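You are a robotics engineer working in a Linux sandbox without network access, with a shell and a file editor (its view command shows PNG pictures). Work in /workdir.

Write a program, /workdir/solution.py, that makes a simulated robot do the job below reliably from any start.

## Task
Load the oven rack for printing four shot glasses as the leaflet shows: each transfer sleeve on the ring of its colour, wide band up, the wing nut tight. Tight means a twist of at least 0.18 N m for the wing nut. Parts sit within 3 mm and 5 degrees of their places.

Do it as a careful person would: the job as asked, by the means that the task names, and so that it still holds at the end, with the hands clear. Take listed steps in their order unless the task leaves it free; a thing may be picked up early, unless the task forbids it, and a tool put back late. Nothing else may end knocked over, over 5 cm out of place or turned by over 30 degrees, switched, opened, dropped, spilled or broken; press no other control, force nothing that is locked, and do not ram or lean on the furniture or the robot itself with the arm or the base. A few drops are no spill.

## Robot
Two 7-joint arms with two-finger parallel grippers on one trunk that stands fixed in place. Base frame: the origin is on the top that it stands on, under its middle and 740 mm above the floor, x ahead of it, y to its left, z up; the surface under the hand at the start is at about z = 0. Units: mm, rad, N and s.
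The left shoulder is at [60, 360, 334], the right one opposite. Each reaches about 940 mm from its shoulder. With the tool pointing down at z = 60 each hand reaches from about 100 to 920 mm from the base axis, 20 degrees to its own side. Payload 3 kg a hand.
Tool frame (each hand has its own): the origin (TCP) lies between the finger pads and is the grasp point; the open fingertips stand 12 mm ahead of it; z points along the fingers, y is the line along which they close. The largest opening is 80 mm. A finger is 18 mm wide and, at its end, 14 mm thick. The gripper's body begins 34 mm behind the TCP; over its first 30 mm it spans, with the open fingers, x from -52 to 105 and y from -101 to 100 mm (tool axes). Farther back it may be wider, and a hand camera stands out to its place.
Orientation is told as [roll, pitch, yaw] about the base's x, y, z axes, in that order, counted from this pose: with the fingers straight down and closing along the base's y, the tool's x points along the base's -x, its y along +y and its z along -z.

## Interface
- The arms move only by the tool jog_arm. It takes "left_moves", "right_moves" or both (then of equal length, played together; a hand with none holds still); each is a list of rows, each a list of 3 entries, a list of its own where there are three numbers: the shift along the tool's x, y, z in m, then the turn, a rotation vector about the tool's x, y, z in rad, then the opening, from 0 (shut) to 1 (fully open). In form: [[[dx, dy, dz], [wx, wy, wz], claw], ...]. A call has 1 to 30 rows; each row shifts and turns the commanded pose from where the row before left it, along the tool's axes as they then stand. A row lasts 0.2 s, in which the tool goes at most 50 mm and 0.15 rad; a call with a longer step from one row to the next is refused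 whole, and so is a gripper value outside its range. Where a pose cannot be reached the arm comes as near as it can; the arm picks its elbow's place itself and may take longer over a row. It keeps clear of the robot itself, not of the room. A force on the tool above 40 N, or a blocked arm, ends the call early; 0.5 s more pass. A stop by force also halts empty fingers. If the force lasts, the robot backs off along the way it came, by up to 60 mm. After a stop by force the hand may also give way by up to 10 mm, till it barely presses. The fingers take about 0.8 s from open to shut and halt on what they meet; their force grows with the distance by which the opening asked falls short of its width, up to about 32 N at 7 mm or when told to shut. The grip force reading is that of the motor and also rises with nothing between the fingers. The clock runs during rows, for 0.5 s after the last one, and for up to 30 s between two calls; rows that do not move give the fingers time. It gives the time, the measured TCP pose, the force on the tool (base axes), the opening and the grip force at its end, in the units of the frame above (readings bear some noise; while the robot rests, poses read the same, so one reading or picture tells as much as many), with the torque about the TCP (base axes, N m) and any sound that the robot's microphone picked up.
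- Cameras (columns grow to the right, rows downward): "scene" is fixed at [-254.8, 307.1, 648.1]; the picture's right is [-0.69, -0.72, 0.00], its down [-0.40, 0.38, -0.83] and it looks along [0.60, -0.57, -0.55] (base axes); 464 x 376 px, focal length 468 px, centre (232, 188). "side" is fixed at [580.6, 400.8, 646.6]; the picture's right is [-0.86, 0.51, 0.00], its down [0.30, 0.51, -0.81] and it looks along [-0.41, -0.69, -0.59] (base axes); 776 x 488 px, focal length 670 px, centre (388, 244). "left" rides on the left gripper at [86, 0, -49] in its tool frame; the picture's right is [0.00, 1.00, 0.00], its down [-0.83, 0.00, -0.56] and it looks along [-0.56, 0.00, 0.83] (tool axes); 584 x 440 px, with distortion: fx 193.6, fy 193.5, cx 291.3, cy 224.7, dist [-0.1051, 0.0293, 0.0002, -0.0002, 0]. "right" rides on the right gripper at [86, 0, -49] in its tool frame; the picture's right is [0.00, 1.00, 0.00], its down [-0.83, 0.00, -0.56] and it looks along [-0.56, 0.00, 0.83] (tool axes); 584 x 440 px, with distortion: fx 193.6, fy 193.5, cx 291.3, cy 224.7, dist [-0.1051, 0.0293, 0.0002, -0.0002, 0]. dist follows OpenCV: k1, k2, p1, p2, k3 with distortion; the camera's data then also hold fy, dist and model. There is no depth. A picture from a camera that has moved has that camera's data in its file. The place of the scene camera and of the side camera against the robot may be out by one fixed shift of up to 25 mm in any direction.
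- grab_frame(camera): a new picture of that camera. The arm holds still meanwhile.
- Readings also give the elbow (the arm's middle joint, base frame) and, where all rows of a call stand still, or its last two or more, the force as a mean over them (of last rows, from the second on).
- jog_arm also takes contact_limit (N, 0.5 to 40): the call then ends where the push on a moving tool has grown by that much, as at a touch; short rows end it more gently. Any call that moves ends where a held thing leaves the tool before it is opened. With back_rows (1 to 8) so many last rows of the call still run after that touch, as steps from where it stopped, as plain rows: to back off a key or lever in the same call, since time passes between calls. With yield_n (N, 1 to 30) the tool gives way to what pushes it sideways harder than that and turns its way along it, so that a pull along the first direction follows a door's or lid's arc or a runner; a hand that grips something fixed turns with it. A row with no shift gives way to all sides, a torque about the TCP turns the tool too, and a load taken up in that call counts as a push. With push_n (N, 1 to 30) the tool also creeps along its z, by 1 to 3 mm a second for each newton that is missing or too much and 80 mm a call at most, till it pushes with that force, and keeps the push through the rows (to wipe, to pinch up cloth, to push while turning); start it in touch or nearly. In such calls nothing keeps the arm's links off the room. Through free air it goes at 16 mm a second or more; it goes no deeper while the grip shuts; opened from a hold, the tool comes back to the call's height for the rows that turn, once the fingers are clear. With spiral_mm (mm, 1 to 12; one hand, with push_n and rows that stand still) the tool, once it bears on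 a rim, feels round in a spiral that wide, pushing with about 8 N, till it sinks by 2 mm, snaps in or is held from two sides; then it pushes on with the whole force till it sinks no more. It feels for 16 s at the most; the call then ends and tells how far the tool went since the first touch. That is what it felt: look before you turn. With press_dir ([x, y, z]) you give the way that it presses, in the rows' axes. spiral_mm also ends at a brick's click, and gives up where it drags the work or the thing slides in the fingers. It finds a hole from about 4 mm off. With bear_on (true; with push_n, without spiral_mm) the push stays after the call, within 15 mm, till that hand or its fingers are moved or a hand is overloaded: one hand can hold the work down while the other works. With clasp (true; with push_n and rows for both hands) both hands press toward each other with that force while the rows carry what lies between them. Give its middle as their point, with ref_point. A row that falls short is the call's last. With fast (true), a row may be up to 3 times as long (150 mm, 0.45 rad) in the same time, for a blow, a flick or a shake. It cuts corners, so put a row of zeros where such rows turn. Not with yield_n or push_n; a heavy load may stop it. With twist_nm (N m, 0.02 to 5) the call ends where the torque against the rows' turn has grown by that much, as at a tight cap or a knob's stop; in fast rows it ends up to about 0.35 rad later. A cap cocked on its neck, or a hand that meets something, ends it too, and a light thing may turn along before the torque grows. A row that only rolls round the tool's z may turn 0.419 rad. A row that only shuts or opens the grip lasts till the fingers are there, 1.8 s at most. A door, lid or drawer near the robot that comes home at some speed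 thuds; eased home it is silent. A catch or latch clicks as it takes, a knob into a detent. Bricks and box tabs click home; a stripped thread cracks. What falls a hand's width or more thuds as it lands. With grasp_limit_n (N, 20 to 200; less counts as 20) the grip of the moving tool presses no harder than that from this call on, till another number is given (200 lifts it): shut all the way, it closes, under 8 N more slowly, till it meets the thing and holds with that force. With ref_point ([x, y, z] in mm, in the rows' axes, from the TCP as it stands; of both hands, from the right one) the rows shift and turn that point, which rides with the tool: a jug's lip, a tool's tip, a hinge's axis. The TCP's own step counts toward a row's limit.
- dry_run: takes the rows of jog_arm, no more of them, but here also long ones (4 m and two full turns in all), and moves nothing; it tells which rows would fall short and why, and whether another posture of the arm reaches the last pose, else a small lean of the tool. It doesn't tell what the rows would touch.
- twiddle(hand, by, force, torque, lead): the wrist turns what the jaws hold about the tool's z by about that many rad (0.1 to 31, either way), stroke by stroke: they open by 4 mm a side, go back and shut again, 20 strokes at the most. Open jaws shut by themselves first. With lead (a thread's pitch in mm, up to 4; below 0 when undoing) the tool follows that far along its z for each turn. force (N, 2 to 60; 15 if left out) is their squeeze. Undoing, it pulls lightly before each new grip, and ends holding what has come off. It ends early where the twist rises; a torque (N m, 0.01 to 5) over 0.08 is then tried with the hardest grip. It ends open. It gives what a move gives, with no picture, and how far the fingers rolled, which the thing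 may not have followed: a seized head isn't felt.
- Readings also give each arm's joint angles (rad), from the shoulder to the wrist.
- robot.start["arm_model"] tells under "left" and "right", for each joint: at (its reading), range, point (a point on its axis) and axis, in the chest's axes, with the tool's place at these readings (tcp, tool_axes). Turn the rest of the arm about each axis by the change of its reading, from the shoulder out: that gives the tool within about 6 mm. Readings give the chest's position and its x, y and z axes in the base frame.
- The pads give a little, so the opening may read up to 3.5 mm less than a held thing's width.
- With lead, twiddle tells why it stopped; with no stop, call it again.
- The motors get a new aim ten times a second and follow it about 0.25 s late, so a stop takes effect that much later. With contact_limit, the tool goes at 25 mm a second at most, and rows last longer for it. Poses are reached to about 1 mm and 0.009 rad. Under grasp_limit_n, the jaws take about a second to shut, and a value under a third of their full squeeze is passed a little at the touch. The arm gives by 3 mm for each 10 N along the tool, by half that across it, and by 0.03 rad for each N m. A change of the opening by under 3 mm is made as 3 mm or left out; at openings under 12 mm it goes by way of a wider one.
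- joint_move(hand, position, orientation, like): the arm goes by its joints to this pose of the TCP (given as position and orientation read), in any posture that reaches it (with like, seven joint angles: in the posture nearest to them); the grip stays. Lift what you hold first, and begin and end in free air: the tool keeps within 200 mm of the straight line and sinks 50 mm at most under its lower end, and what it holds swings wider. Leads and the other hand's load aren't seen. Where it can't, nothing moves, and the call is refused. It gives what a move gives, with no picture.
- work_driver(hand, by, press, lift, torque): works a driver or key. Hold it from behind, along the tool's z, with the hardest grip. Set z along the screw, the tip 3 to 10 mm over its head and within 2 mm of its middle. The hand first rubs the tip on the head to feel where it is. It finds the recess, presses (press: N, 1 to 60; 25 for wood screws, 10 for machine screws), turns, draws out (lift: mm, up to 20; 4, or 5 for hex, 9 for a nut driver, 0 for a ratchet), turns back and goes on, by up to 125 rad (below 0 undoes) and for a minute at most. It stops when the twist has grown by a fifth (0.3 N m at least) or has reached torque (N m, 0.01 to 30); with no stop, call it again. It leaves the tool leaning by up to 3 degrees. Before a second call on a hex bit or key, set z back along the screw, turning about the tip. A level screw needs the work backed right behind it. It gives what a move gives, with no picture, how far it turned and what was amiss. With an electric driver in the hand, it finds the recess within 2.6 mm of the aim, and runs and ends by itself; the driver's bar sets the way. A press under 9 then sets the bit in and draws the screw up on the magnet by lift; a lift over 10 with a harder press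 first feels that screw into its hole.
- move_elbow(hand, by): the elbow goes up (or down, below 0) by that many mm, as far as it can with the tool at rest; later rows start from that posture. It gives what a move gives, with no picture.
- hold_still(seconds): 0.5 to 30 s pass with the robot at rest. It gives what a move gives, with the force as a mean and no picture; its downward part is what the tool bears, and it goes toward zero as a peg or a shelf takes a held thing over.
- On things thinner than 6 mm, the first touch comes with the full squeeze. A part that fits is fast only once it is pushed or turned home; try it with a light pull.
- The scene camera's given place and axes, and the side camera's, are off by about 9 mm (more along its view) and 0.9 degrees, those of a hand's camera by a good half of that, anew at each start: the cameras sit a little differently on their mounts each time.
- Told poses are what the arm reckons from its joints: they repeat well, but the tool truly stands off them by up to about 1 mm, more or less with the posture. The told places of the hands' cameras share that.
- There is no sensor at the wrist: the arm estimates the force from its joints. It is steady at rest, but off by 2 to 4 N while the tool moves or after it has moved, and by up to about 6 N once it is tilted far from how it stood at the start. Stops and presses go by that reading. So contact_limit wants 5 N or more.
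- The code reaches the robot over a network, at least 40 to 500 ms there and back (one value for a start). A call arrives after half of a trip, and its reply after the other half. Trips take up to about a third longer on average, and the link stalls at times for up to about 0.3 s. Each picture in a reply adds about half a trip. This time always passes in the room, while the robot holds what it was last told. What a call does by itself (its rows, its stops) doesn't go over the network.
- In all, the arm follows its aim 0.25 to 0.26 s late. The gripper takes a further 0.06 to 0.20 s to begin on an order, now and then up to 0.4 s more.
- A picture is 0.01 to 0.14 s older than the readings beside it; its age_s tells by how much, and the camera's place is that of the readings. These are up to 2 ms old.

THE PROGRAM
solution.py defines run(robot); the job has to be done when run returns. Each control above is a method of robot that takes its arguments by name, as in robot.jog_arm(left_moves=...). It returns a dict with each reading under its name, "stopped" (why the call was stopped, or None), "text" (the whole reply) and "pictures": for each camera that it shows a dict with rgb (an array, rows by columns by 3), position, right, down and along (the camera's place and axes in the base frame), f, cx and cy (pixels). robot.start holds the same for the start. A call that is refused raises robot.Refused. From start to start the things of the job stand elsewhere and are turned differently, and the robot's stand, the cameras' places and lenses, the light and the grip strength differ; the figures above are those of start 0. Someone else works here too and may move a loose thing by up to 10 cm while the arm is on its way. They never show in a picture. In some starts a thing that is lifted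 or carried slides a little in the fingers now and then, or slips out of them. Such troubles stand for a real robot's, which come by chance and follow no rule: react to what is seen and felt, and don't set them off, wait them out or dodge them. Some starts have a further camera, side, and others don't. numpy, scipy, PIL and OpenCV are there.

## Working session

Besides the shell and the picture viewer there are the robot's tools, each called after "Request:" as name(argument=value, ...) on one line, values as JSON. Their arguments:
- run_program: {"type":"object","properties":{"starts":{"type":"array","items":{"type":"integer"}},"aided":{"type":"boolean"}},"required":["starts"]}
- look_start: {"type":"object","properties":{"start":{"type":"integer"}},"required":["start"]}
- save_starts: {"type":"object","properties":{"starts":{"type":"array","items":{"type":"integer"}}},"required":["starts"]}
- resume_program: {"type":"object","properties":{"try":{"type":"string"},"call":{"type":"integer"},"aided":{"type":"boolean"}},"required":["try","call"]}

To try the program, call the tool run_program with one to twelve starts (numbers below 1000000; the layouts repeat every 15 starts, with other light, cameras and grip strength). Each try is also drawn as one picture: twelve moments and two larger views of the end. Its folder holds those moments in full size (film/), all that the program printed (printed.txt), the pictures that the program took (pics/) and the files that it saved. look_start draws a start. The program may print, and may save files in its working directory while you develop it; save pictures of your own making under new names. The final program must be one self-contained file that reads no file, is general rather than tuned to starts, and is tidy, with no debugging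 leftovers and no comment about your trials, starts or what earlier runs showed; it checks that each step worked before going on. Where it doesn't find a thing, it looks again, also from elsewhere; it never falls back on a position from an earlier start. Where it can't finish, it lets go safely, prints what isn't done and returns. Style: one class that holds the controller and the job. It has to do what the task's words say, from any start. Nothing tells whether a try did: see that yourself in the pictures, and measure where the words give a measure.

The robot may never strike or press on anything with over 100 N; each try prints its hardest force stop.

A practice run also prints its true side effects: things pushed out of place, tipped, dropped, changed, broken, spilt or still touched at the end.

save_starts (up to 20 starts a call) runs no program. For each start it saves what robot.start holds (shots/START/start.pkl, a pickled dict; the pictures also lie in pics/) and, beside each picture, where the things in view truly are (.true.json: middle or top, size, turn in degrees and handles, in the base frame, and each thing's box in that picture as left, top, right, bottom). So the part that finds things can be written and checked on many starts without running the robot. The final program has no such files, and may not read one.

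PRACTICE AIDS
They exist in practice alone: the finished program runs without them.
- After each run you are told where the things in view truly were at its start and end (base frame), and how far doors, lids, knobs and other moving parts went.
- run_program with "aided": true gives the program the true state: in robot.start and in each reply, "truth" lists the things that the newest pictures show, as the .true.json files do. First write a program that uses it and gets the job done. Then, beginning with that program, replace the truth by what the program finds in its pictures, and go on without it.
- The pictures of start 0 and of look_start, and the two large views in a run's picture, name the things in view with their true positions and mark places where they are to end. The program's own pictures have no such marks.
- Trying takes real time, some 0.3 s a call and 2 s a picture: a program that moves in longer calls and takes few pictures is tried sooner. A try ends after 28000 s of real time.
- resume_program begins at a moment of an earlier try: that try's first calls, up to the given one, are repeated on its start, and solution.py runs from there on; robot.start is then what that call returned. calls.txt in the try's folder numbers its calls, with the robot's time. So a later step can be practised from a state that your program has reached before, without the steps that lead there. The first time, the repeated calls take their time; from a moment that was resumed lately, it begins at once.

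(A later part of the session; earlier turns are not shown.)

```bash
cd /workdir; wc -l src/*; cat src/a_head.py src/b_math.py
```

```text
   96 src/a_head.py
  150 src/b_math.py
  270 src/b_see.py
   13 src/c_init.py
  199 src/c_see.py
  240 src/d_move.py
  373 src/e_job.py
    4 src/f_tail.py
 1345 total
"""Loads the oven rack: glasses, transfer sleeves, wraps, hold-down cross, wing nut.

Lengths are in mm, angles in rad, places in the base frame.
"""
from copy import copy
from types import SimpleNamespace

import cv2
import numpy as np
from scipy.spatial import cKDTree
from scipy.spatial.transform import Rotation

# The right arm. The left one is its mirror image in y, at the same joint angles.
SIDE = {'right': 1., 'left': -1.}
OTHER = {'right': 'left', 'left': 'right'}
SHOULDER = np.array([60., -360., 334.])
UPPER_ARM = np.array([82.5, 0., 316.])
FOREARM = np.array([-82.5, 0., 384.])
WRIST_TO_TCP = np.array([-88., 0., 207.])
JOINT_LOW = np.array([-2.862, -1.728, -2.862, .105, -2.862, -.576, -3.648])
JOINT_HIGH = np.array([2.862, 1.728, 2.862, 3.037, 2.862, 3.124, 2.077])
PARKED = np.array([0., -.6, 0., 2., 0., 2.2, 0.])
AWAY = np.array([.15, -.7, 0., 1.5, 0., 2., 0.])
DOWN = np.diag([-1., 1., -1.])
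UP = np.array([0., 0., 1.])

# Each link as runs of balls in its own frame: first ball, last ball (x, y, z, radius), count.
LINKS = [np.vstack([np.linspace(*run) for run in link]) for link in (
    [((0, 0, -320, 72), (0, 0, -215, 58), 4), ((-80, 0, -300, 75), (-30, 0, -260, 62), 2)],
    [((0, 0, -190, 56), (0, 0, -110, 56), 3), ((0, -20, -75, 56), (0, -72, 0, 57), 4),
     ((0, -40, 0, 56), (0, 0, 0, 56), 2)],
    [((0, 0, 190, 56), (0, 0, 110, 56), 3), ((0, 20, 75, 56), (0, 72, 0, 57), 4)],
    [((0, 0, 235, 56), (82.5, 56, 316, 56), 4)],
    [((0, -56, 0, 56), (0, -10, 0, 56), 2), ((-30, -35, 30, 56), (-82.5, 0, 120, 56), 4)],
    [((0, 0, -240, 56), (0, 20, -195, 50), 2), ((0, 55, -160, 40), (0, 88, -60, 36), 4),
     ((0, 80, 0, 50), (0, 55, 0, 50), 2)],
    [((0, 0, 0, 50), (-88, 0, 0, 50), 4), ((-88, 0, -52, 46), (-88, 0, 25, 46), 3)],
    [((0, 0, -130, 46), (0, -60, -122, 25), 2), ((0, -72, -85, 31), (0, 75, -85, 31), 6),
     ((0, -77, -60, 25), (0, 77, -60, 25), 7), ((-37, 0, -62, 19), (-30, 0, -75, 24), 2),
     ((50, 0, -80, 10), (88, 0, -60, 20), 2)])]
PALM = np.vstack([np.linspace((x, -92, -42, 8.5), (x, 92, -42, 8.5), 13) for x in (-10, 10)]
                 + [np.linspace((-47, -12, -48, 6), (-47, 12, -48, 6), 3)])
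FINGER = np.array([(-4, 7, 6, 7), (4, 7, 6, 7), (0, 8, -5, 9), (0, 14, -17, 10), (0, 17, -29, 10)], float)
MAST = np.vstack([np.linspace((0, 0, 90, 40), (-150, 0, 790, 45), 14), [(0, 0, 30, 60), (55, 0, 105, 40), (-145, 0, 920, 90)]])
# The hand and the arm's stand with the margins by which the robot keeps them apart.
HAND_ZONE = np.vstack([np.linspace((0, -75, -51, 49), (0, 75, -51, 49), 7), np.linspace((0, -47, -6, 39), (0, 47, -6, 39), 3)])
STAND_ZONE = np.vstack([np.linspace((73, -360, 70, 70), (73, -360, 110, 70), 3), np.linspace((60, -360, 180, 51), (60, -360, 334, 51), 6)])
PADS = np.array([0., 0., 5.])
EYE = np.array([86., 0., -49.])
YAWS = np.arange(48) * np.pi / 24
NO_BALLS = np.zeros((0, 4))

# The rack in its own frame.
PLATE, PLATE_HALF, RING_RADIUS, PEG_TOP, ROD_TOP = 8., 85., 36.8, 38., 118.
PEGS = {'blue': (43., 43.), 'green': (43., -43.), 'orange': (-43., 43.), 'pink': (-43., -43.)}
ROD_HOLD, RACK_PLAY = 106., 40.
NUT_SEAT, TIGHT = 104., .34

# Seeing: the part of the picture above the gripper's body, the searched area, and chroma by colour.
FRAME = np.array([584., 408.])
AREA, CELL = (-20., 700., -760., 80.), 1.5
TINTS = {'blue': (-.48, .48), 'green': (-.67, -.25), 'orange': (.58, -.42), 'pink': (.72, .38), 'brass': (.25, -.8)}

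# Places of the hand camera (x, y, z) with the hand's yaw and pitch in degrees; those for the rack count from it.
HIGH_STATIONS = [(330, -430, 450, 0, 5), (270, -340, 450, 0, 8), (330, -250, 450, 0, 5), (290, -110, 450, 0, 10),
                 (240, -160, 420, 50, 34), (290, -290, 420, 0, 34), (390, -370, 420, 0, 32), (280, -450, 420, -35, 34)]
RACK_STATIONS = [(30, -40, 260, -45, 40), (90, 0, 250, 0, 52), (10, 0, 230, 0, 30), (30, 50, 260, 55, 40)]
SPARE_STATIONS = [(230, -480, 300, 0, 34), (390, -480, 300, 0, 34), (420, -340, 300, 0, 34), (400, -200, 300, 0, 34),
                  (230, -170, 300, 45, 34)]
UNSEEN = np.array([(x, y, 50, 110 if x < 600 else 290) for x in range(180, 720, 90) for y in range(-640, 100, 90)], float)


def sort(height, radius, hold, opening, width, entry, seat, **more):
    """A sort of part. hold: the pads' height on it; entry, release, seat: heights of its foot on the rack."""
    usual = dict(aside=0., squeeze=0., release=seat, fold=len(YAWS), soft=False)
    return SimpleNamespace(height=height, radius=radius, hold=hold, opening=opening, width=width,
                           entry=entry, seat=seat, **{**usual, **more})


SORTS = {
    'glass': sort(80., 19., 70., 54., 37.3, PEG_TOP, PLATE),
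    'sleeve': sort(74., 20.5, 66., 56., 41., 88., PLATE, squeeze=39.5, soft=True),
    'wrap': sort(64., 26., 58., 18., 6.3, 88., PLATE, aside=24., release=46., soft=True),
    'cross': sort(16., 13., 16., 40., 25., ROD_TOP, 88., fold=4),
    'nut': sort(22., 9., 11., 34., 17., ROD_TOP, 111., fold=2)}

# Holds, the best first. On a standing part: the tool's pitch against it, in degrees. On a part that lies on its side:
# the pads' share of its height, and that pitch. There a wrap is taken across, not by its wall.
PITCHES = (34, 42, 26, 50, 15, 58, 0, 66, 76, 86, -10, -20)
LYING_HOLDS = ((.8, 68), (.8, 78), (.8, -50), (.8, -56), (.8, 88), (.65, -48), (.6, 80),
               (.5, 105), (.5, -75), (.2, 105), (.2, -90), (.2, 124), (.2, -105))
ACROSS = dict(aside=0., opening=68., width=50., squeeze=48.)


class Unfinished(Exception):
    """The job cannot go on."""


def turn(axis, angle):
    """Rotation matrices about the x (0), y (1) or z (2) axis."""
    angle = np.asarray(angle, float)
    i, j = (axis + 1) % 3, (axis + 2) % 3
    matrix = np.zeros(angle.shape + (3, 3))
    matrix[..., axis, axis] = 1
    matrix[..., i, i] = matrix[..., j, j] = np.cos(angle)
    matrix[..., j, i] = np.sin(angle)
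    matrix[..., i, j] = -np.sin(angle)
    return matrix


def attitude(yaw, pitch):
    """Tool axes that close level; a positive pitch brings the hand camera over the TCP."""
    return turn(2, yaw) @ turn(1, pitch) @ DOWN


def apply(matrix, vector):
    return (matrix @ np.asarray(vector, float)[..., None])[..., 0]


def inverse(matrix):
    return np.swapaxes(matrix, -1, -2)


def fold(angle, period=2 * np.pi):
    return (angle + period / 2) % period - period / 2


def length(vector):
    return np.linalg.norm(vector, axis=-1)


def link_frames(q):
    """Axes and origin of the right arm's stand, six links and tool."""
    axes = [np.broadcast_to(np.eye(3), q.shape[:-1] + (3, 3))]
    for joint in range(7):
        axes.append(axes[-1] @ turn(2 - joint % 2, q[..., joint]))
    shoulder = np.broadcast_to(SHOULDER, q.shape[:-1] + (3,))
    elbow = shoulder + apply(axes[3], UPPER_ARM)
    wrist = elbow + apply(axes[4], FOREARM)
    tcp = wrist + apply(axes[6], WRIST_TO_TCP)
    return list(zip(axes, [shoulder] * 4 + [elbow, wrist, wrist, tcp]))


def tool_pose(hand, q):
    mirror = np.diag([1, SIDE[hand], 1])
    axes, tcp = link_frames(q)[7]
    return tcp @ mirror, mirror @ axes @ mirror


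def joint_angles(hand, tcp, axes, q7, wrist_branch, shoulder_branch):
    """Closed-form inverse kinematics; also the distance to the nearest joint limit (-1: no solution)."""
    mirror = np.diag([1, SIDE[hand], 1])
    axes6 = mirror @ axes @ mirror @ turn(2, -q7)
    span = tcp @ mirror - apply(axes6, WRIST_TO_TCP) - SHOULDER
    upper, fore = length(UPPER_ARM), length(FOREARM)
    bend = ((span ** 2).sum(-1) - upper ** 2 - fore ** 2) / (2 * upper * fore)
    q4 = np.arccos(np.clip(bend, -1, 1)) + np.arccos(UPPER_ARM[2] / upper) + np.arccos(FOREARM[2] / fore)
    span4, span6 = apply(turn(1, -q4), UPPER_ARM) + FOREARM, apply(inverse(axes6), span)
    tip = span4[..., 2] / np.hypot(span6[..., 0], span6[..., 2])
    q6 = np.arctan2(-span6[..., 0], span6[..., 2]) + wrist_branch * np.arccos(np.clip(tip, -1, 1))
    q6 = fold(q6 - 1.3) + 1.3
    span5 = apply(turn(1, q6), span6)
    q5 = fold(np.arctan2(span4[..., 1], span4[..., 0]) - np.arctan2(span5[..., 1], span5[..., 0]))
    axes3 = axes6 @ turn(1, -q6) @ turn(2, -q5) @ turn(1, -q4)
    q1 = np.arctan2(shoulder_branch * axes3[..., 1, 2], shoulder_branch * axes3[..., 0, 2])
    q2 = shoulder_branch * np.arccos(np.clip(axes3[..., 2, 2], -1, 1))
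    q3 = np.arctan2(shoulder_branch * axes3[..., 2, 1], -shoulder_branch * axes3[..., 2, 0])
    q = np.stack(np.broadcast_arrays(q1, q2, q3, q4, q5, q6, q7), -1)
    slack = np.minimum(q - JOINT_LOW, JOINT_HIGH - q).min(-1)
    return q, np.where((abs(bend) < 1) & (abs(tip) < 1), slack, -1)


def placed(balls, axes, origin):
    centres = balls[..., :3] @ inverse(axes) + origin[..., None, :]
    return np.concatenate([centres, np.broadcast_to(balls[..., 3:], centres.shape[:-1] + (1,))], -1)


def arm_balls(hand, q):
    return [placed(balls, *frame) * [1, SIDE[hand], 1, 1] for balls, frame in zip(LINKS, link_frames(q))]


def hand_balls(hand, opening):
    finger = FINGER + [0, opening / 2, 0, 0]
    return np.vstack([LINKS[7] * [1, SIDE[hand], 1, 1], PALM, finger, finger * [1, -1, 1, 1]])


def ball_gap(first, second):
    """The least distance between two sets of balls."""
    a, b = first[..., :3], second[..., :3]
    square = (a * a).sum(-1)[..., :, None] + (b * b).sum(-1)[..., None, :] - 2 * a @ inverse(b)
    return (np.sqrt(np.maximum(square, 0)) - first[..., :, None, 3] - second[..., None, :, 3]).min((-1, -2))


def post_gap(balls, posts):
    """The least distance between balls and upright posts (x, y, radius, top)."""
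    balls, posts = balls.astype(np.float32), posts.astype(np.float32)
    beside = np.hypot(balls[..., None, 0] - posts[:, 0], balls[..., None, 1] - posts[:, 1]) - posts[:, 2]
    above = balls[..., None, 2] - posts[:, 3]
    gap = np.hypot(np.maximum(beside, 0), np.maximum(above, 0)) + np.minimum(np.maximum(beside, above), 0)
    return (gap.min(-1, initial=1e3) - balls[..., 3]).min(-1)


def heading(yaw):
    return np.stack([np.cos(yaw), np.sin(yaw), np.zeros_like(yaw)], -1)


def part_balls(name):
    """A part as balls in its own frame, which has its origin at the foot."""
    if name == 'cross':
        return np.array([(0, 0, 6, 14)] + [(*heading(arm * np.pi / 2)[:2] * reach, 1, 9)
                                           for arm in range(4) for reach in (22, 36, 50, 64)])
    if name == 'nut':
        return np.array([(-14, 0, 14, 8), (0, 0, 9, 10), (14, 0, 14, 8)], float)
    height, radius = SORTS[name].height, SORTS[name].radius
    return np.linspace((0, 0, .6 * radius, radius), (0, 0, height - radius, radius), 4)


def thing(name, foot, yaw=0., lean=0., colour=False, seat=None):
    """A part or the rack. lean: a quarter turn if it lies on its side; seat: the ring or rod that it sits on."""
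    return SimpleNamespace(name=name, foot=np.array(foot, float), yaw=yaw, lean=lean, axes=turn(2, yaw) @ turn(1, lean),
                           colour=colour, seat=seat)


def lying(name, middle, yaw, colour=False):
    """A round part on its side on the table, with its top toward the yaw."""
    sort = SORTS[name]
    return thing(name, np.array([*middle[:2], sort.radius]) - heading(yaw) * sort.height / 2, yaw, np.pi / 2, colour)


def middle_of(part):
    return part.foot + part.axes[:, 2] * SORTS[part.name].height / 2


def holds(part):
    """The ways to hold a part, the best first: how it is gripped, at which pitch, and by which wall."""
    sort = SORTS[part.name]
    grips = [(sort, pitch) for pitch in PITCHES]
    if part.lean:
        grips = [(SimpleNamespace(**{**vars(sort), **(ACROSS if sort.aside else {}), 'hold': share * sort.height}), pitch)
                 for share, pitch in LYING_HOLDS]
    return [SimpleNamespace(sort=grip, pitch=np.radians(pitch), side=side, rank=rank)
            for rank, (grip, pitch) in enumerate(grips) for side in ((1, -1) if grip.aside else (0,))]


def put(item, foot, axes):
    item.foot, item.axes, item.yaw = foot, axes, np.arctan2(axes[1, 0] - axes[0, 1], axes[0, 0] + axes[1, 1])
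```

```bash
cd /workdir; cat src/b_see.py src/c_init.py
```

```text
def project(view, points):
    """The pixels of points; those behind the camera land far outside the picture."""
    local = (points - view.eye) @ view.axes
    depth = np.maximum(local[..., 2], .01)
    x, y = local[..., 0] / depth, local[..., 1] / depth
    k1, k2, p1, p2, k3 = view.dist
    square = np.minimum(x * x + y * y, 4.5)
    gain = 1 + square * (k1 + square * (k2 + square * k3)) + 2 * (p1 * y.clip(-3, 3) + p2 * x.clip(-3, 3))
    flat = np.stack([x * gain + p2 * square, y * gain + p1 * square], -1)
    return (flat * view.focal + view.centre).clip(-9e3, 9e3)


def sample(image, pixels):
    """The image's values at pixels; zero outside it."""
    grid = pixels.reshape(-1, pixels.shape[-2], 2).astype(np.float32)
    return cv2.remap(image, grid, None, cv2.INTER_LINEAR).reshape(pixels.shape[:-1] + image.shape[2:])


def shadowed(eye, points, balls):
    """Which points lie behind one of the balls."""
    rays, centres = points - eye, balls[:, :3] - eye
    far = length(rays)[..., None]
    along = np.minimum(rays / far @ centres.T, far)
    return (((centres ** 2).sum(1) - along * (2 * rays / far @ centres.T - along) < balls[:, 3] ** 2) & (along > 0)).any(-1)


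def chroma(rgb):
    shade = np.log(rgb + 8)
    return shade[..., [0, 2]] - shade[..., 1:2]


def likeness(tint, name):
    """How near chroma values come to a named colour: 0 to 1."""
    own = np.array(TINTS[name], np.float32)
    along = tint @ own / length(own)
    aside = tint[..., 0] * own[1] / length(own) - tint[..., 1] * own[0] / length(own)
    return np.clip(along / length(own) / .4 - .5, 0, 1) * np.exp(-(aside / (.28 * np.maximum(along, .05))) ** 2 / 2)


def edge_field(rgb, floor):
    """Edge strength (0 to 1) with the doubled angle of its normal, as two channels."""
    shade = np.log(rgb + 20)
    dx, dy = (cv2.Sobel(shade, cv2.CV_32F, axis, 1 - axis, scale=1 / 8) for axis in (0, 1))
    tensor = cv2.GaussianBlur(np.dstack([(dx * dx - dy * dy).sum(2), 2 * (dx * dy).sum(2), (dx * dx + dy * dy).sum(2)]),
                              (0, 0), .8)
    return tensor[..., :2] / (tensor[..., 2:] + floor ** 2)


def circle(radius, z, centre=(0, 0), count=48):
    return heading(np.arange(count) * 2 * np.pi / count) * radius + (*centre, z)


def slab(corners, normal):
    return np.vstack([np.add(corners, normal), np.subtract(corners, normal)]).astype(float)


def shape(solids, rims=(), bore=None):
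    """solids: convex point sets; rims: closed lines on top; bore: the upper and lower rim of a tube."""
    return SimpleNamespace(solids=solids, rims=list(rims), bore=bore)


def tube(inner, outer, height):
    return shape([np.vstack([circle(outer, 0), circle(outer, height)])], [circle(outer, height)],
                 (circle(inner, height), circle(inner, 0)))


BAR = [(x * reach, y * half, 1.5) for reach, half in ((66, 9), (69.5, 7.5), (71, 4)) for x in (-1, 1) for y in (-1, 1)]
WING = [(x, 0, z) for x, z in ((8, 1), (14.8, 5.9), (17.6, 8.7), (19.7, 12.4), (20.7, 16.2), (20.2, 19.5), (18.5, 21.6),
                              (15.9, 22), (12.9, 20.7), (10, 17.9), (7.9, 14.3), (6.9, 10.4))]
BRASS = np.vstack([circle(6.6, 12, count=12), [(side * x, 0, z) for side in (-1, 1) for x, z in
                                               ((11, 8), (11, 15), (14, 10), (14, 18), (17, 12), (17, 19), (18.5, 16))]])
ROUND = ('glass', 'sleeve', 'wrap')
SHAPES = {
    'glass': shape([np.vstack([circle(19, 0), circle(19, 78), circle(17.5, 80)])], [circle(18.5, 79.4)]),
    'sleeve': tube(19.9, 20.4, 74),
    'wrap': tube(22, 26, 64),
    'cross': shape([slab(BAR, (0, 0, 1.5)), slab(BAR, (0, 0, 1.5))[:, [1, 0, 2]], np.vstack([circle(13, 0), circle(13, 16)])],
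                   [circle(13, 16), circle(5, 16)]),
    'nut': shape([np.vstack([circle(9, 0), circle(9, 12.2)]), slab(WING, (0, 1.8, 0)), slab(WING, (0, 1.8, 0)) * (-1, 1, 1)],
                 [circle(9, 12.2), circle(4.3, 12.2)]),
    'rack': shape([], [circle(RING_RADIUS, PLATE, peg) for peg in PEGS.values()])}


def outline(name, eye, spacing):
    """Points along the edges of a shape that show from an eye, and their tangents, in the shape's frame."""
    form = SHAPES[name]
    if name in ROUND and eye[2] < 0:
        mirror, top = np.array([1, 1, -1]), SORTS[name].height * UP
        points, tangents = outline(name, top + eye * mirror, spacing)
        return top + points * mirror, tangents * mirror
    gaze = np.linalg.svd([eye - (0, 0, 20)])[2]

    def flat(points):
        local = (points - eye) @ gaze.T
        return local[:, 1:] / abs(local[:, :1])

    def along(corners):
        closed = np.vstack([corners, corners[:1]])
        run = np.r_[0, np.cumsum(length(np.diff(flat(closed), axis=0)))]
        at = np.linspace(0, run[-1], max(int(run[-1] / spacing), 8), endpoint=False)
        before, after = (np.stack([np.interp((at + step) % run[-1], run, line) for line in closed.T], 1)
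                         for step in (-spacing / 3, spacing / 3))
        return np.hstack([(before + after) / 2, after - before])

    def depth(points, corners):
        """How far inside the corners' outline the points appear."""
        hull = cv2.convexHull(flat(corners).astype(np.float32))[:, 0].astype(float)
        sides = np.roll(hull, -1, 0) - hull
        inward = sides[:, ::-1] * (-1, 1) / (length(sides)[:, None] + 1e-12)
        return (flat(points[:, :3]) @ inward.T - (hull * inward).sum(1)).min(1)

    edges = []
    for solid in form.solids:
        edge = along(solid[cv2.convexHull(flat(solid).astype(np.float32), returnPoints=False)[:, 0]])
        for other in form.solids:
            edge = edge[(depth(edge, other) < -spacing / 4) | (other is solid)]
        edges.append(edge)
    for rim in form.rims if eye[2] > form.rims[0][0, 2] else ():
        edge = along(rim)
        edges.append(edge[depth(edge, form.solids[0]) > spacing] if len(form.solids) == 1 else edge)
    if form.bore and eye[2] > form.bore[0][0, 2]:
        top, foot = map(along, form.bore)
        edges += [top[depth(top, form.solids[0]) > spacing], foot[depth(foot, form.bore[0]) > spacing]]
    edges = np.vstack(edges)
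    return edges[:, :3], edges[:, 3:] / length(edges[:, 3:])[:, None]


def edge_offsets(view, points, tangents, reach):
    """Searches across an outline for edges: their pixels, the normals and the edges' strengths (0 to 1)."""
    pixels = project(view, points)
    ahead = project(view, points + .1 * tangents) - pixels
    ahead /= length(ahead)[:, None] + 1e-9
    normals = ahead[:, ::-1] * (1, -1)
    steps = np.arange(-reach - 1.5, reach + 1.6, .5)
    across = pixels[:, None] + steps[:, None] * normals[:, None]
    profile = np.mean([sample(view.rgb, across + side * ahead[:, None]) for side in (-1.2, 0, 1.2)], 0)
    slope = length((profile[:, 3:] - profile[:, :-3]) / (profile.mean(1, keepdims=True) + 20)) / 1.5
    steps = (steps[3:] + steps[:-3])[1:-1] / 2
    left, middle, right = slope[:, :-2], slope[:, 1:-1], slope[:, 2:]
    merit = np.sqrt(middle) * np.exp(-(steps / reach) ** 2) * (middle >= np.maximum(left, right))
    best = np.arange(len(points)), merit.argmax(1)
    left, middle, right = left[best], middle[best], right[best]
    offset = steps[best[1]] + np.clip((left - right) / (left - 2 * middle + right - 1e-9) / 4, -.25, .25)
    strength = (merit[best] > 0) * middle ** 4 / (middle ** 4 + (1.3 * view.floor) ** 4)
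    return pixels + offset[:, None] * normals, normals, strength


def in_sight(view, points, blockers=NO_BALLS):
    inside = (abs(project(view, points) - FRAME / 2) < FRAME / 2 - 4).all(-1)
    return inside & ~shadowed(view.eye, points, np.vstack([view.robot, view.load, blockers]))


def remount(view, mount):
    """The view from where the camera truly sits: shifted (mm) and turned (0.01 rad) off its told place."""
    eye, axes = view.told
    return SimpleNamespace(**{**vars(view), 'eye': eye + axes @ mount[:3],
                              'axes': axes @ Rotation.from_rotvec(mount[3:] / 100).as_matrix()})


def match(sights, spread, reaches):
    """Fits outlines to the edges in pictures; gives the parameters and the share of the outlines that is borne out.

    sights: (shape, blockers, stage), where stage(parameters) gives a view and the shape's foot and axes.
    spread: how far from zero each parameter is expected. reaches: the search width of each round, in pixels.
    """
    params, steps = np.zeros(len(spread)), np.eye(len(spread)) * .01

    def misses(at, stage, points, pixels, normals):
        view, foot, axes = stage(at)
        return ((project(view, foot + points @ axes.T) - pixels) * normals).sum(1)

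    for reach in reaches:
        miss, slope, strength = [np.zeros(0)], [np.zeros((0, len(spread)))], [np.zeros(0)]
        for name, blockers, stage in sights:
            view, foot, axes = stage(params)
            points, tangents = outline(name, (view.eye - foot) @ axes, .01)
            seen = in_sight(view, foot + points @ axes.T, blockers)
            if seen.sum() > 5:
                *edges, weight = edge_offsets(view, foot + points[seen] @ axes.T, tangents[seen] @ axes.T, reach)
                miss.append(misses(params, stage, points[seen], *edges))
                slope.append(np.stack([misses(params + step, stage, points[seen], *edges) - miss[-1]
                                       for step in steps], 1) / .01)
                strength.append(weight)
        miss, slope, strength = map(np.concatenate, (miss, slope, strength))
        prior, change = .5 / np.square(spread), np.zeros(len(spread))
        for scale in np.geomspace(reach, reach / 4, 6):
            weighted = slope.T * strength / (1 + ((miss + slope @ change) / scale) ** 2) ** 2
            change = -np.linalg.solve(weighted @ slope + np.diag(prior), weighted @ miss + prior * params)
        params = params + change
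    return params, (strength * np.exp(-(miss + slope @ change) ** 2 / .8)).sum() / (len(miss) + 15)


def table_points(z, step=1):
    grid = np.mgrid[AREA[0]:AREA[1]:CELL * step, AREA[2]:AREA[3]:CELL * step]
    return np.stack([*grid, np.full(grid.shape[1:], z)], -1)


def from_above(view, z):
    """The picture laid on the level plane at a height, and how much it counts at each cell."""
    rgb = sample(view.rgb, project(view, table_points(z)))
    coarse = table_points(z, 4) + (1.5 * CELL, 1.5 * CELL, 0)
    weight = in_sight(view, coarse) * (300 / length(coarse - view.eye)).clip(0, 1.4) ** 2
    return rgb, cv2.resize(cv2.erode(weight.astype(np.float32), None), rgb.shape[1::-1])


def blend(layers):
    """The weighted mean of (layer, weight) pairs."""
    return sum(layer * weight[..., None] for layer, weight in layers) / (sum(weight for _, weight in layers) + .05)[..., None]


def edges_from_above(views, z):
    return blend([(edge_field(rgb, .6 * view.floor), weight) for view in views for rgb, weight in [from_above(view, z)]])


def outline_score(field, item):
    """How well the edges seen from above bear out a thing, when that is shifted from the origin to each cell."""
    points, tangents = (at @ item.axes.T for at in outline(item.name, (UP * 1e3 + 1e-3 - item.foot) @ item.axes, 5e-4))
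    kernel, angle = np.zeros((101, 101, 2), np.float32), 2 * np.arctan2(tangents[:, 1], tangents[:, 0])
    cells = np.rint((points + item.foot)[:, :2] / CELL + 50).astype(int)
    np.add.at(kernel, tuple(cells.T), -heading(angle)[:, :2] / len(angle))
    return sum(cv2.filter2D(field[..., k], -1, kernel[..., k]) for k in (0, 1))


def disc(inner, outer):
    reach = int(outer / CELL) + 1
    away = np.hypot(*np.mgrid[-reach:reach + 1, -reach:reach + 1]) * CELL
    kernel = ((away >= inner) & (away < outer)).astype(np.float32)
    return kernel / kernel.sum()


def peaks(score, count, apart):
    """The places (x, y, 0) and cells of the highest scores that lie apart."""
    score, places = score.copy(), table_points(0)
    for _ in range(count):
        cell = np.unravel_index(score.argmax(), score.shape)
        yield places[cell], cell
        score[length(places - places[cell]) < apart] = -9


def stereo(view, others):
    """The points of one picture whose depth the other pictures agree on."""
    across, down = np.mgrid[-1.6:1.6:.0065, -1.1:1.1:.0065]
    rays = np.stack([across, down, np.ones_like(down)], -1)
    lens = np.linalg.inv([[0, .0065, -1.6], [.0065, 0, -1.1], [0, 0, 1]])

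    def detail(source):
        points = source.eye + 150 * rays @ source.axes.T
        shade = sample(np.log(source.rgb.mean(2) + 20), project(source, points))
        seen = cv2.resize(in_sight(source, points[::4, ::4]).astype(np.float32), shade.shape[::-1])
        shade -= cv2.GaussianBlur(shade, (0, 0), 2)
        power = cv2.blur(shade * shade, (7, 7)) + (.25 * source.floor) ** 2
        return np.dstack([shade / np.sqrt(power), cv2.erode(seen, np.ones((7, 7)))]).astype(np.float32)

    own, layers = detail(view), [detail(other) for other in others]
    depths, scores = 1 / np.arange(1 / 800, 1 / 130, 3.5e-5), []
    for depth in depths:
        total = 0
        for other, layer in zip(others, layers):
            onto = other.axes.T @ (view.axes + np.outer(view.eye - other.eye, UP) / depth)
            layer = cv2.warpPerspective(layer, lens @ onto @ np.linalg.inv(lens), own.shape[1::-1],
                                        flags=cv2.INTER_LINEAR | cv2.WARP_INVERSE_MAP)
            total = total + np.dstack([layer[..., 0] * own[..., 0] * layer[..., 1], layer[..., 1]])
        scores.append(cv2.blur(total[..., 0] / np.maximum(total[..., 1], 2), (7, 7))[::2, ::2])
    scores = np.array(scores)
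    best = scores.argmax(0)
    rival = np.where(abs(np.arange(len(depths))[:, None, None] - best) > 3, scores, 0).max(0)
    sure = (scores.max(0) > np.maximum(.5, rival + .18)) & (own[::2, ::2, 1] > .99)
    return view.eye + (rays[::2, ::2][sure] * depths[best[sure], None]) @ view.axes.T


class RackLoader:
    """The controller and the job. One hand works at a time."""

    def __init__(self, robot):
        self.robot, self.now = robot, robot.start
        self.hand, self.held = 'right', None
        self.opening = {hand: 80. for hand in SIDE}
        self.mount = {hand: np.zeros(6) for hand in SIDE}
        self.random = np.random.default_rng(0)
        self.rack, self.parts, self.clutter, self.wall = None, [], UNSEEN, -570.
        self.shifted = np.zeros(2)
```

```bash
cd /workdir; cat src/d_move.py
```

```text
    # ---- readings and plain moves ----

    def reading(self, name):
        return np.array(self.now[f'{self.hand}_{name}'])

    def pose(self):
        return self.reading('position'), Rotation.from_euler('xyz', self.reading('orientation')).as_matrix() @ DOWN

    def other_arm(self):
        """The resting arm and the camera mast as balls."""
        hand = OTHER[self.hand]
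        return np.vstack(arm_balls(hand, np.array(self.now[hand + '_joint angles'])) + [MAST])

    def load(self):
        """The held part as balls in the tool's frame."""
        return placed(part_balls(self.held.name), self.held.axes, self.held.foot) if self.held else NO_BALLS

    def jog(self, rows, **options):
        """Plays rows of (shift in mm, turn); False if the call was stopped."""
        claw = min(self.opening[self.hand] / 80, 1.)
        rows = [[(np.asarray(shift) / 1000).tolist(), np.asarray(spin, float).tolist(), claw] for shift, spin in rows]
        self.now = self.robot.jog_arm(**{self.hand + '_moves': rows}, **options)
        return not self.now['stopped']

    def line(self, tcp, axes=None, step=20., **options):
        """Moves the TCP straight to a pose; False if the move was stopped."""
        start, start_axes = self.pose()
        spin = np.zeros(3) if axes is None else Rotation.from_matrix(start_axes.T @ axes).as_rotvec()
        count = int(np.clip(np.ceil(max(length(tcp - start) / step, length(spin) / .12)), 1, 30))
        steps = [start_axes @ Rotation.from_rotvec(spin * row / count).as_matrix() for row in range(count)]
        return self.jog([((tcp - start) @ at / count, spin / count) for at in steps], **options)

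    def roll(self, angle, speed=.39, **options):
        """Rolls the tool about its own axis; gives the angle that it made."""
        before, count = self.reading('joint angles')[6], int(abs(angle) / speed) + 1
        self.jog([(np.zeros(3), UP * angle / count)] * count, **options)
        return SIDE[self.hand] * (self.reading('joint angles')[6] - before)

    def grip(self, opening, **options):
        """Drives the fingers to an opening and returns the width that they reach."""
        self.opening[self.hand] = opening
        self.jog([(np.zeros(3), np.zeros(3))], **options)
        return self.reading('width')

    # ---- planning ----

    def on_rack(self, x, y, z):
        return self.rack.foot + turn(2, self.rack.yaw) @ (x, y, z)

    def posts(self, *left_out):
        """All that stands on the table, as upright posts."""
        if self.rack is None:
            return self.clutter
        posts = [(*self.on_rack(0, 0, 0)[:2], 6, ROD_TOP)]
        posts += [(*self.on_rack(*peg, 0)[:2], 15.5, PEG_TOP) for peg in PEGS.values()]
        posts += [(*self.on_rack(x, y, 0)[:2], 20, PLATE) for x in np.linspace(-68, 68, 7) for y in (-68, 68)]
        posts += [(*self.on_rack(x, y, 0)[:2], 20, PLATE) for y in np.linspace(-45, 45, 5) for x in (-68, 68)]
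        for part in self.parts:
            if not any(part is other for other in left_out):
                balls = placed(part_balls(part.name), part.axes, part.foot)
                posts += [(x, y, radius, z + (radius if z > 2 else 4)) for x, y, z, radius in balls]
        return np.vstack([posts, self.clutter])

    def room_gap(self, balls, posts):
        near = posts[posts[:, 3] > (balls[..., 2] - balls[..., 3]).min() - 40]
        wall = (np.minimum(balls[..., 1] - self.wall, balls[..., 2] + 8) - balls[..., 3]).min(-1)
        return np.minimum(wall, post_gap(balls, near))

    def arm_ease(self, q, posts):
        """How well the links keep off the robot and the room: 1 is ample, 0 touches."""
        links = arm_balls(self.hand, q)
        robot = np.minimum(ball_gap(np.concatenate(links[:3], -2), np.concatenate(links[5:], -2)),
                           ball_gap(np.concatenate(links[3:], -2), self.other_arm()))
        elbow = self.room_gap(np.concatenate(links[2:5], -2), posts)
        wrist = self.room_gap(np.concatenate(links[5:7], -2), posts)
        return np.minimum.reduce([(robot - 12) / 20, (elbow - 30) / 40, (wrist - 5) / 25])

    def postures(self, points, axes, opening, posts, sweep=0.):
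        """For each tool attitude, the ease of a stroke through its points, and the posture at the first.

        sweep: a roll about the tool's z that has to be possible at the last point.
        """
        points = points.transpose(1, 0, 2)
        reach = length(posts[:, :2] - points[0, :, :2].mean(0)) - posts[:, 2]
        fine = np.concatenate([points[:1]] + [np.linspace(a, b, 4)[1:] for a, b in zip(points, points[1:])])
        hand_ease = self.room_gap(placed(hand_balls(self.hand, opening), axes, fine), posts[reach < 260]).min(0) / 8
        hand_ease = np.minimum(hand_ease, ball_gap(placed(HAND_ZONE, axes, fine), STAND_ZONE).min(0) / 12 - .2)
        ease, best = np.full(len(axes), -1.), np.zeros((len(axes), 7))
        rolls = np.arange(JOINT_LOW[6] + .05, JOINT_HIGH[6], .12)
        branches = [grid.ravel() for grid in np.meshgrid(rolls, [1, -1], [1, -1])]
        for index in np.nonzero(hand_ease > 0)[0]:
            q, slack = joint_angles(self.hand, points[:, index, None], axes[index], *branches)
            swing = abs(np.diff(q, axis=0)).max((0, 2), initial=0)
            if sweep:
                rolled = q[-1] + np.linspace(0, SIDE[self.hand] * sweep, 9)[:, None, None] * np.eye(7)[6]
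                q = np.concatenate([q, rolled])
                slack = np.concatenate([slack, np.minimum(rolled - JOINT_LOW, JOINT_HIGH - rolled).min(-1)])
            valid = (slack.min(0) > .02) & (swing < .8) & (abs(q[0, :, 0]) < 2.2)
            if valid.any():
                q, slack = q[:, valid], slack[:, valid]
                each = np.minimum(slack / .15, self.arm_ease(q, posts[reach < 400])).min(0)
                each = np.minimum(each, min(hand_ease[index], 1.4)) - .04 * length(q[0] - self.reading('joint angles'))
                ease[index], best[index] = each.max(), q[0, each.argmax()]
        return ease, best

    def strokes(self, part, hold, posts):
        """The best way in to a part's place for each tool yaw: its ease, and the posture and the part's foot at the hover."""
        sort, yaws, pitch = hold.sort, part.yaw + YAWS, hold.pitch
        if part.lean:
            yaws, pitch = np.array([part.yaw + np.pi * (pitch > 0)]), pitch - np.sign(pitch) * part.lean
        heights = (max(105, 165 - sort.hold * np.cos(part.lean)), part.foot[2] + 25, part.foot[2])
        if part.seat:
            heights = (max(105, sort.entry + 30), sort.entry + 8, sort.release)
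        axes = attitude(yaws, pitch)
        to_tcp = sort.hold * part.axes[:, 2] + hold.side * sort.aside * axes[..., 1] - apply(axes, PADS)
        around = posts[length(posts[:, :2] - part.foot[:2]) > 8]
        load = placed(part_balls(part.name), part.axes, np.zeros(3))
        ways = [SimpleNamespace(yaw=yaw, pitch=pitch, ease=-9.) for yaw in yaws]
        for out in (40, 0, 80):
            feet = np.tile([[*part.foot[:2], z] for z in heights], (len(yaws), 1, 1))
            feet[:, 0] += out * heading(yaws)
            eases, postures = self.postures(feet + to_tcp[:, None], axes, sort.opening, around)
            gaps = post_gap(placed(load, np.eye(3), np.linspace(feet[:, 1], feet[:, 0], 6)), around)
            eases[gaps.min(0) < np.minimum(gaps[0] - 1, 8)] = -1
            for way, ease, q, hover in zip(ways, eases, postures, feet[:, 0]):
                if ease > way.ease + .1:
                    way.ease, way.q, way.hover = ease, q, hover
            if sum(way.ease > .8 for way in ways) > len(ways) / 7:
                break
        return ways

    def plan_transfer(self, part, goal, *left_out):
        """One hold that suits both the part's place and the goal, with the ways in to both; or None."""
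        posts, best, fits = self.posts(part, *left_out), None, True
        if part.name not in ROUND:
            fits = abs(fold(YAWS[:, None] - YAWS, 2 * np.pi / SORTS[part.name].fold)) < .01
        if part.name == 'nut':
            fits = (abs(fold(YAWS[:, None], np.pi)) < .53) & (fits | bool(goal.seat))
        for hold in holds(part):
            if best and best.worth > .58 - .03 * hold.rank and hold.rank > best.rank:
                break
            picks = self.strokes(part, hold, posts)
            if max(way.ease for way in picks) <= 0:
                continue
            places = self.strokes(goal, hold, posts)
            pick, place = np.meshgrid(*([way.ease for way in ways] for ways in (picks, places)), indexing='ij')
            both = np.where(fits, np.minimum(pick, place) + .05 * (pick + place), -9)
            i, j = np.unravel_index(both.argmax(), both.shape)
            hold.pick, hold.place, hold.ease = picks[i], places[j], min(pick[i, j], place[i, j])
            hold.worth = hold.ease - .03 * hold.rank
            if hold.ease > 0 and (best is None or hold.worth > best.worth):
                best = hold
        return best

    def plan_rack_shift(self):
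        """A nearby free place for the rack at which the arms reach all of it well."""
        loose = [placed(part_balls(part.name), part.axes, part.foot) for part in self.parts if not part.seat]
        discs = np.vstack([balls[:, [0, 1, 3]] for balls in loose] + [self.clutter[:, :3]])
        pegs = np.array([self.on_rack(*peg, 0)[:2] for peg in PEGS.values()]) - self.rack.foot[:2]

        def gaps(xy):
            beyond = abs((discs[:, :2] - xy) @ turn(2, self.rack.yaw)[:2, :2]) - PLATE_HALF
            return length(np.maximum(beyond, 0)) - discs[:, 2]

        def worth(xy):
            left_arm = np.linspace(SHOULDER[:2] * (1, -1), xy, 80)
            return (min(length(xy + pegs - SHOULDER[:2]).min(), 175) + min(length(left_arm - SHOULDER[:2]).min(), 205)
                    - 2 * max(length(xy - left_arm[0]) - 790, 0) - .2 * length(xy - self.rack.foot[:2]))

        here, least = self.rack.foot[:2], np.minimum(gaps(self.rack.foot[:2]) - .5, 6)
        grid = np.mgrid[-RACK_PLAY:RACK_PLAY + 1:4, -RACK_PLAY:RACK_PLAY + 1:4].reshape(2, -1).T
        places = [xy for xy in here - self.shifted + grid[length(grid) <= RACK_PLAY]
                  if all((gaps(at) > least).all() for at in np.linspace(here, xy, 4))]
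        best = max(places + [here], key=worth)
        return best if worth(best) > worth(here) + 6 else None

    def travel_ease(self, q, posts):
        balls = np.vstack([hand_balls(self.hand, self.opening[self.hand]), self.load()])
        tcp, axes = tool_pose(self.hand, q)
        balls = placed(balls, axes, tcp)
        height = (balls[..., 2] - balls[..., 3]).min(-1)
        return np.minimum.reduce([self.arm_ease(q, posts), self.room_gap(balls, posts) / 25,
                                  (height - 70) / 50, (-axes[..., 2, 2] - .2) * 4])

    def route(self, goal, posts):
        """A few joint-space corners that lead to the goal posture, or None."""
        start = self.reading('joint angles')
        floor = min(.8, self.travel_ease(np.array([start, goal]), posts).min() - .15)

        def free(a, b):
            q = np.linspace(a, b, int(length(b - a) / .04) + 2)
            if (self.travel_ease(q[::-5], posts) < floor).any():
                return False
            away = np.minimum(length(q - start), length(q - goal))
            return (self.travel_ease(q, posts) >= np.minimum(floor + away, .8)).all()

        if free(start, goal):
            return [goal]
        trees = [[[start]], [[goal]]]
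        for attempt in range(1500):
            grown, met = trees[attempt % 2], trees[1 - attempt % 2]
            aim = start + (goal - start) * self.random.random() + self.random.normal(0, .3 + attempt / 600, 7)
            aim = np.clip(aim, JOINT_LOW + .1, JOINT_HIGH - .1)
            branch = min(grown, key=lambda way: length(way[-1] - aim))
            aim = branch[-1] + (aim - branch[-1]) * min(1, .7 / length(aim - branch[-1]))
            if not free(branch[-1], aim):
                continue
            grown.append(branch + [aim])
            facing = min(met, key=lambda way: length(way[-1] - aim))
            if free(aim, facing[-1]):
                way = (grown[-1] + facing[::-1])[::1 - 2 * (attempt % 2)]
                corners, at = [], 0
                while at < len(way) - 1:
                    at = next(to for to in range(len(way) - 1, at, -1) if to == at + 1 or free(way[at], way[to]))
                    corners.append(way[at])
                return corners
        return None

    def swing(self, goal, depth=0):
        """One straight move in joint space, in halves if the robot will not make it whole."""
        tcp, axes = tool_pose(self.hand, goal)
        try:
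            self.now = self.robot.joint_move(hand=self.hand, position=tcp.tolist(), like=goal.tolist(),
                                             orientation=Rotation.from_matrix(axes @ DOWN).as_euler('xyz').tolist())
        except self.robot.Refused:
            middle = (self.reading('joint angles') + goal) / 2
            return depth < 2 and self.swing(middle, depth + 1) and self.swing(goal, depth + 1)
        return not self.now['stopped']

    def travel(self, goal):
        """Takes the arm, with what it holds, to a posture around all that is known."""
        for _ in range(3):
            corners = self.route(goal, self.posts())
            before = self.now
            if corners is not None and all(self.swing(corner) for corner in corners):
                return True
            if self.now is not before and self.now['stopped']:
                break
        return False
```

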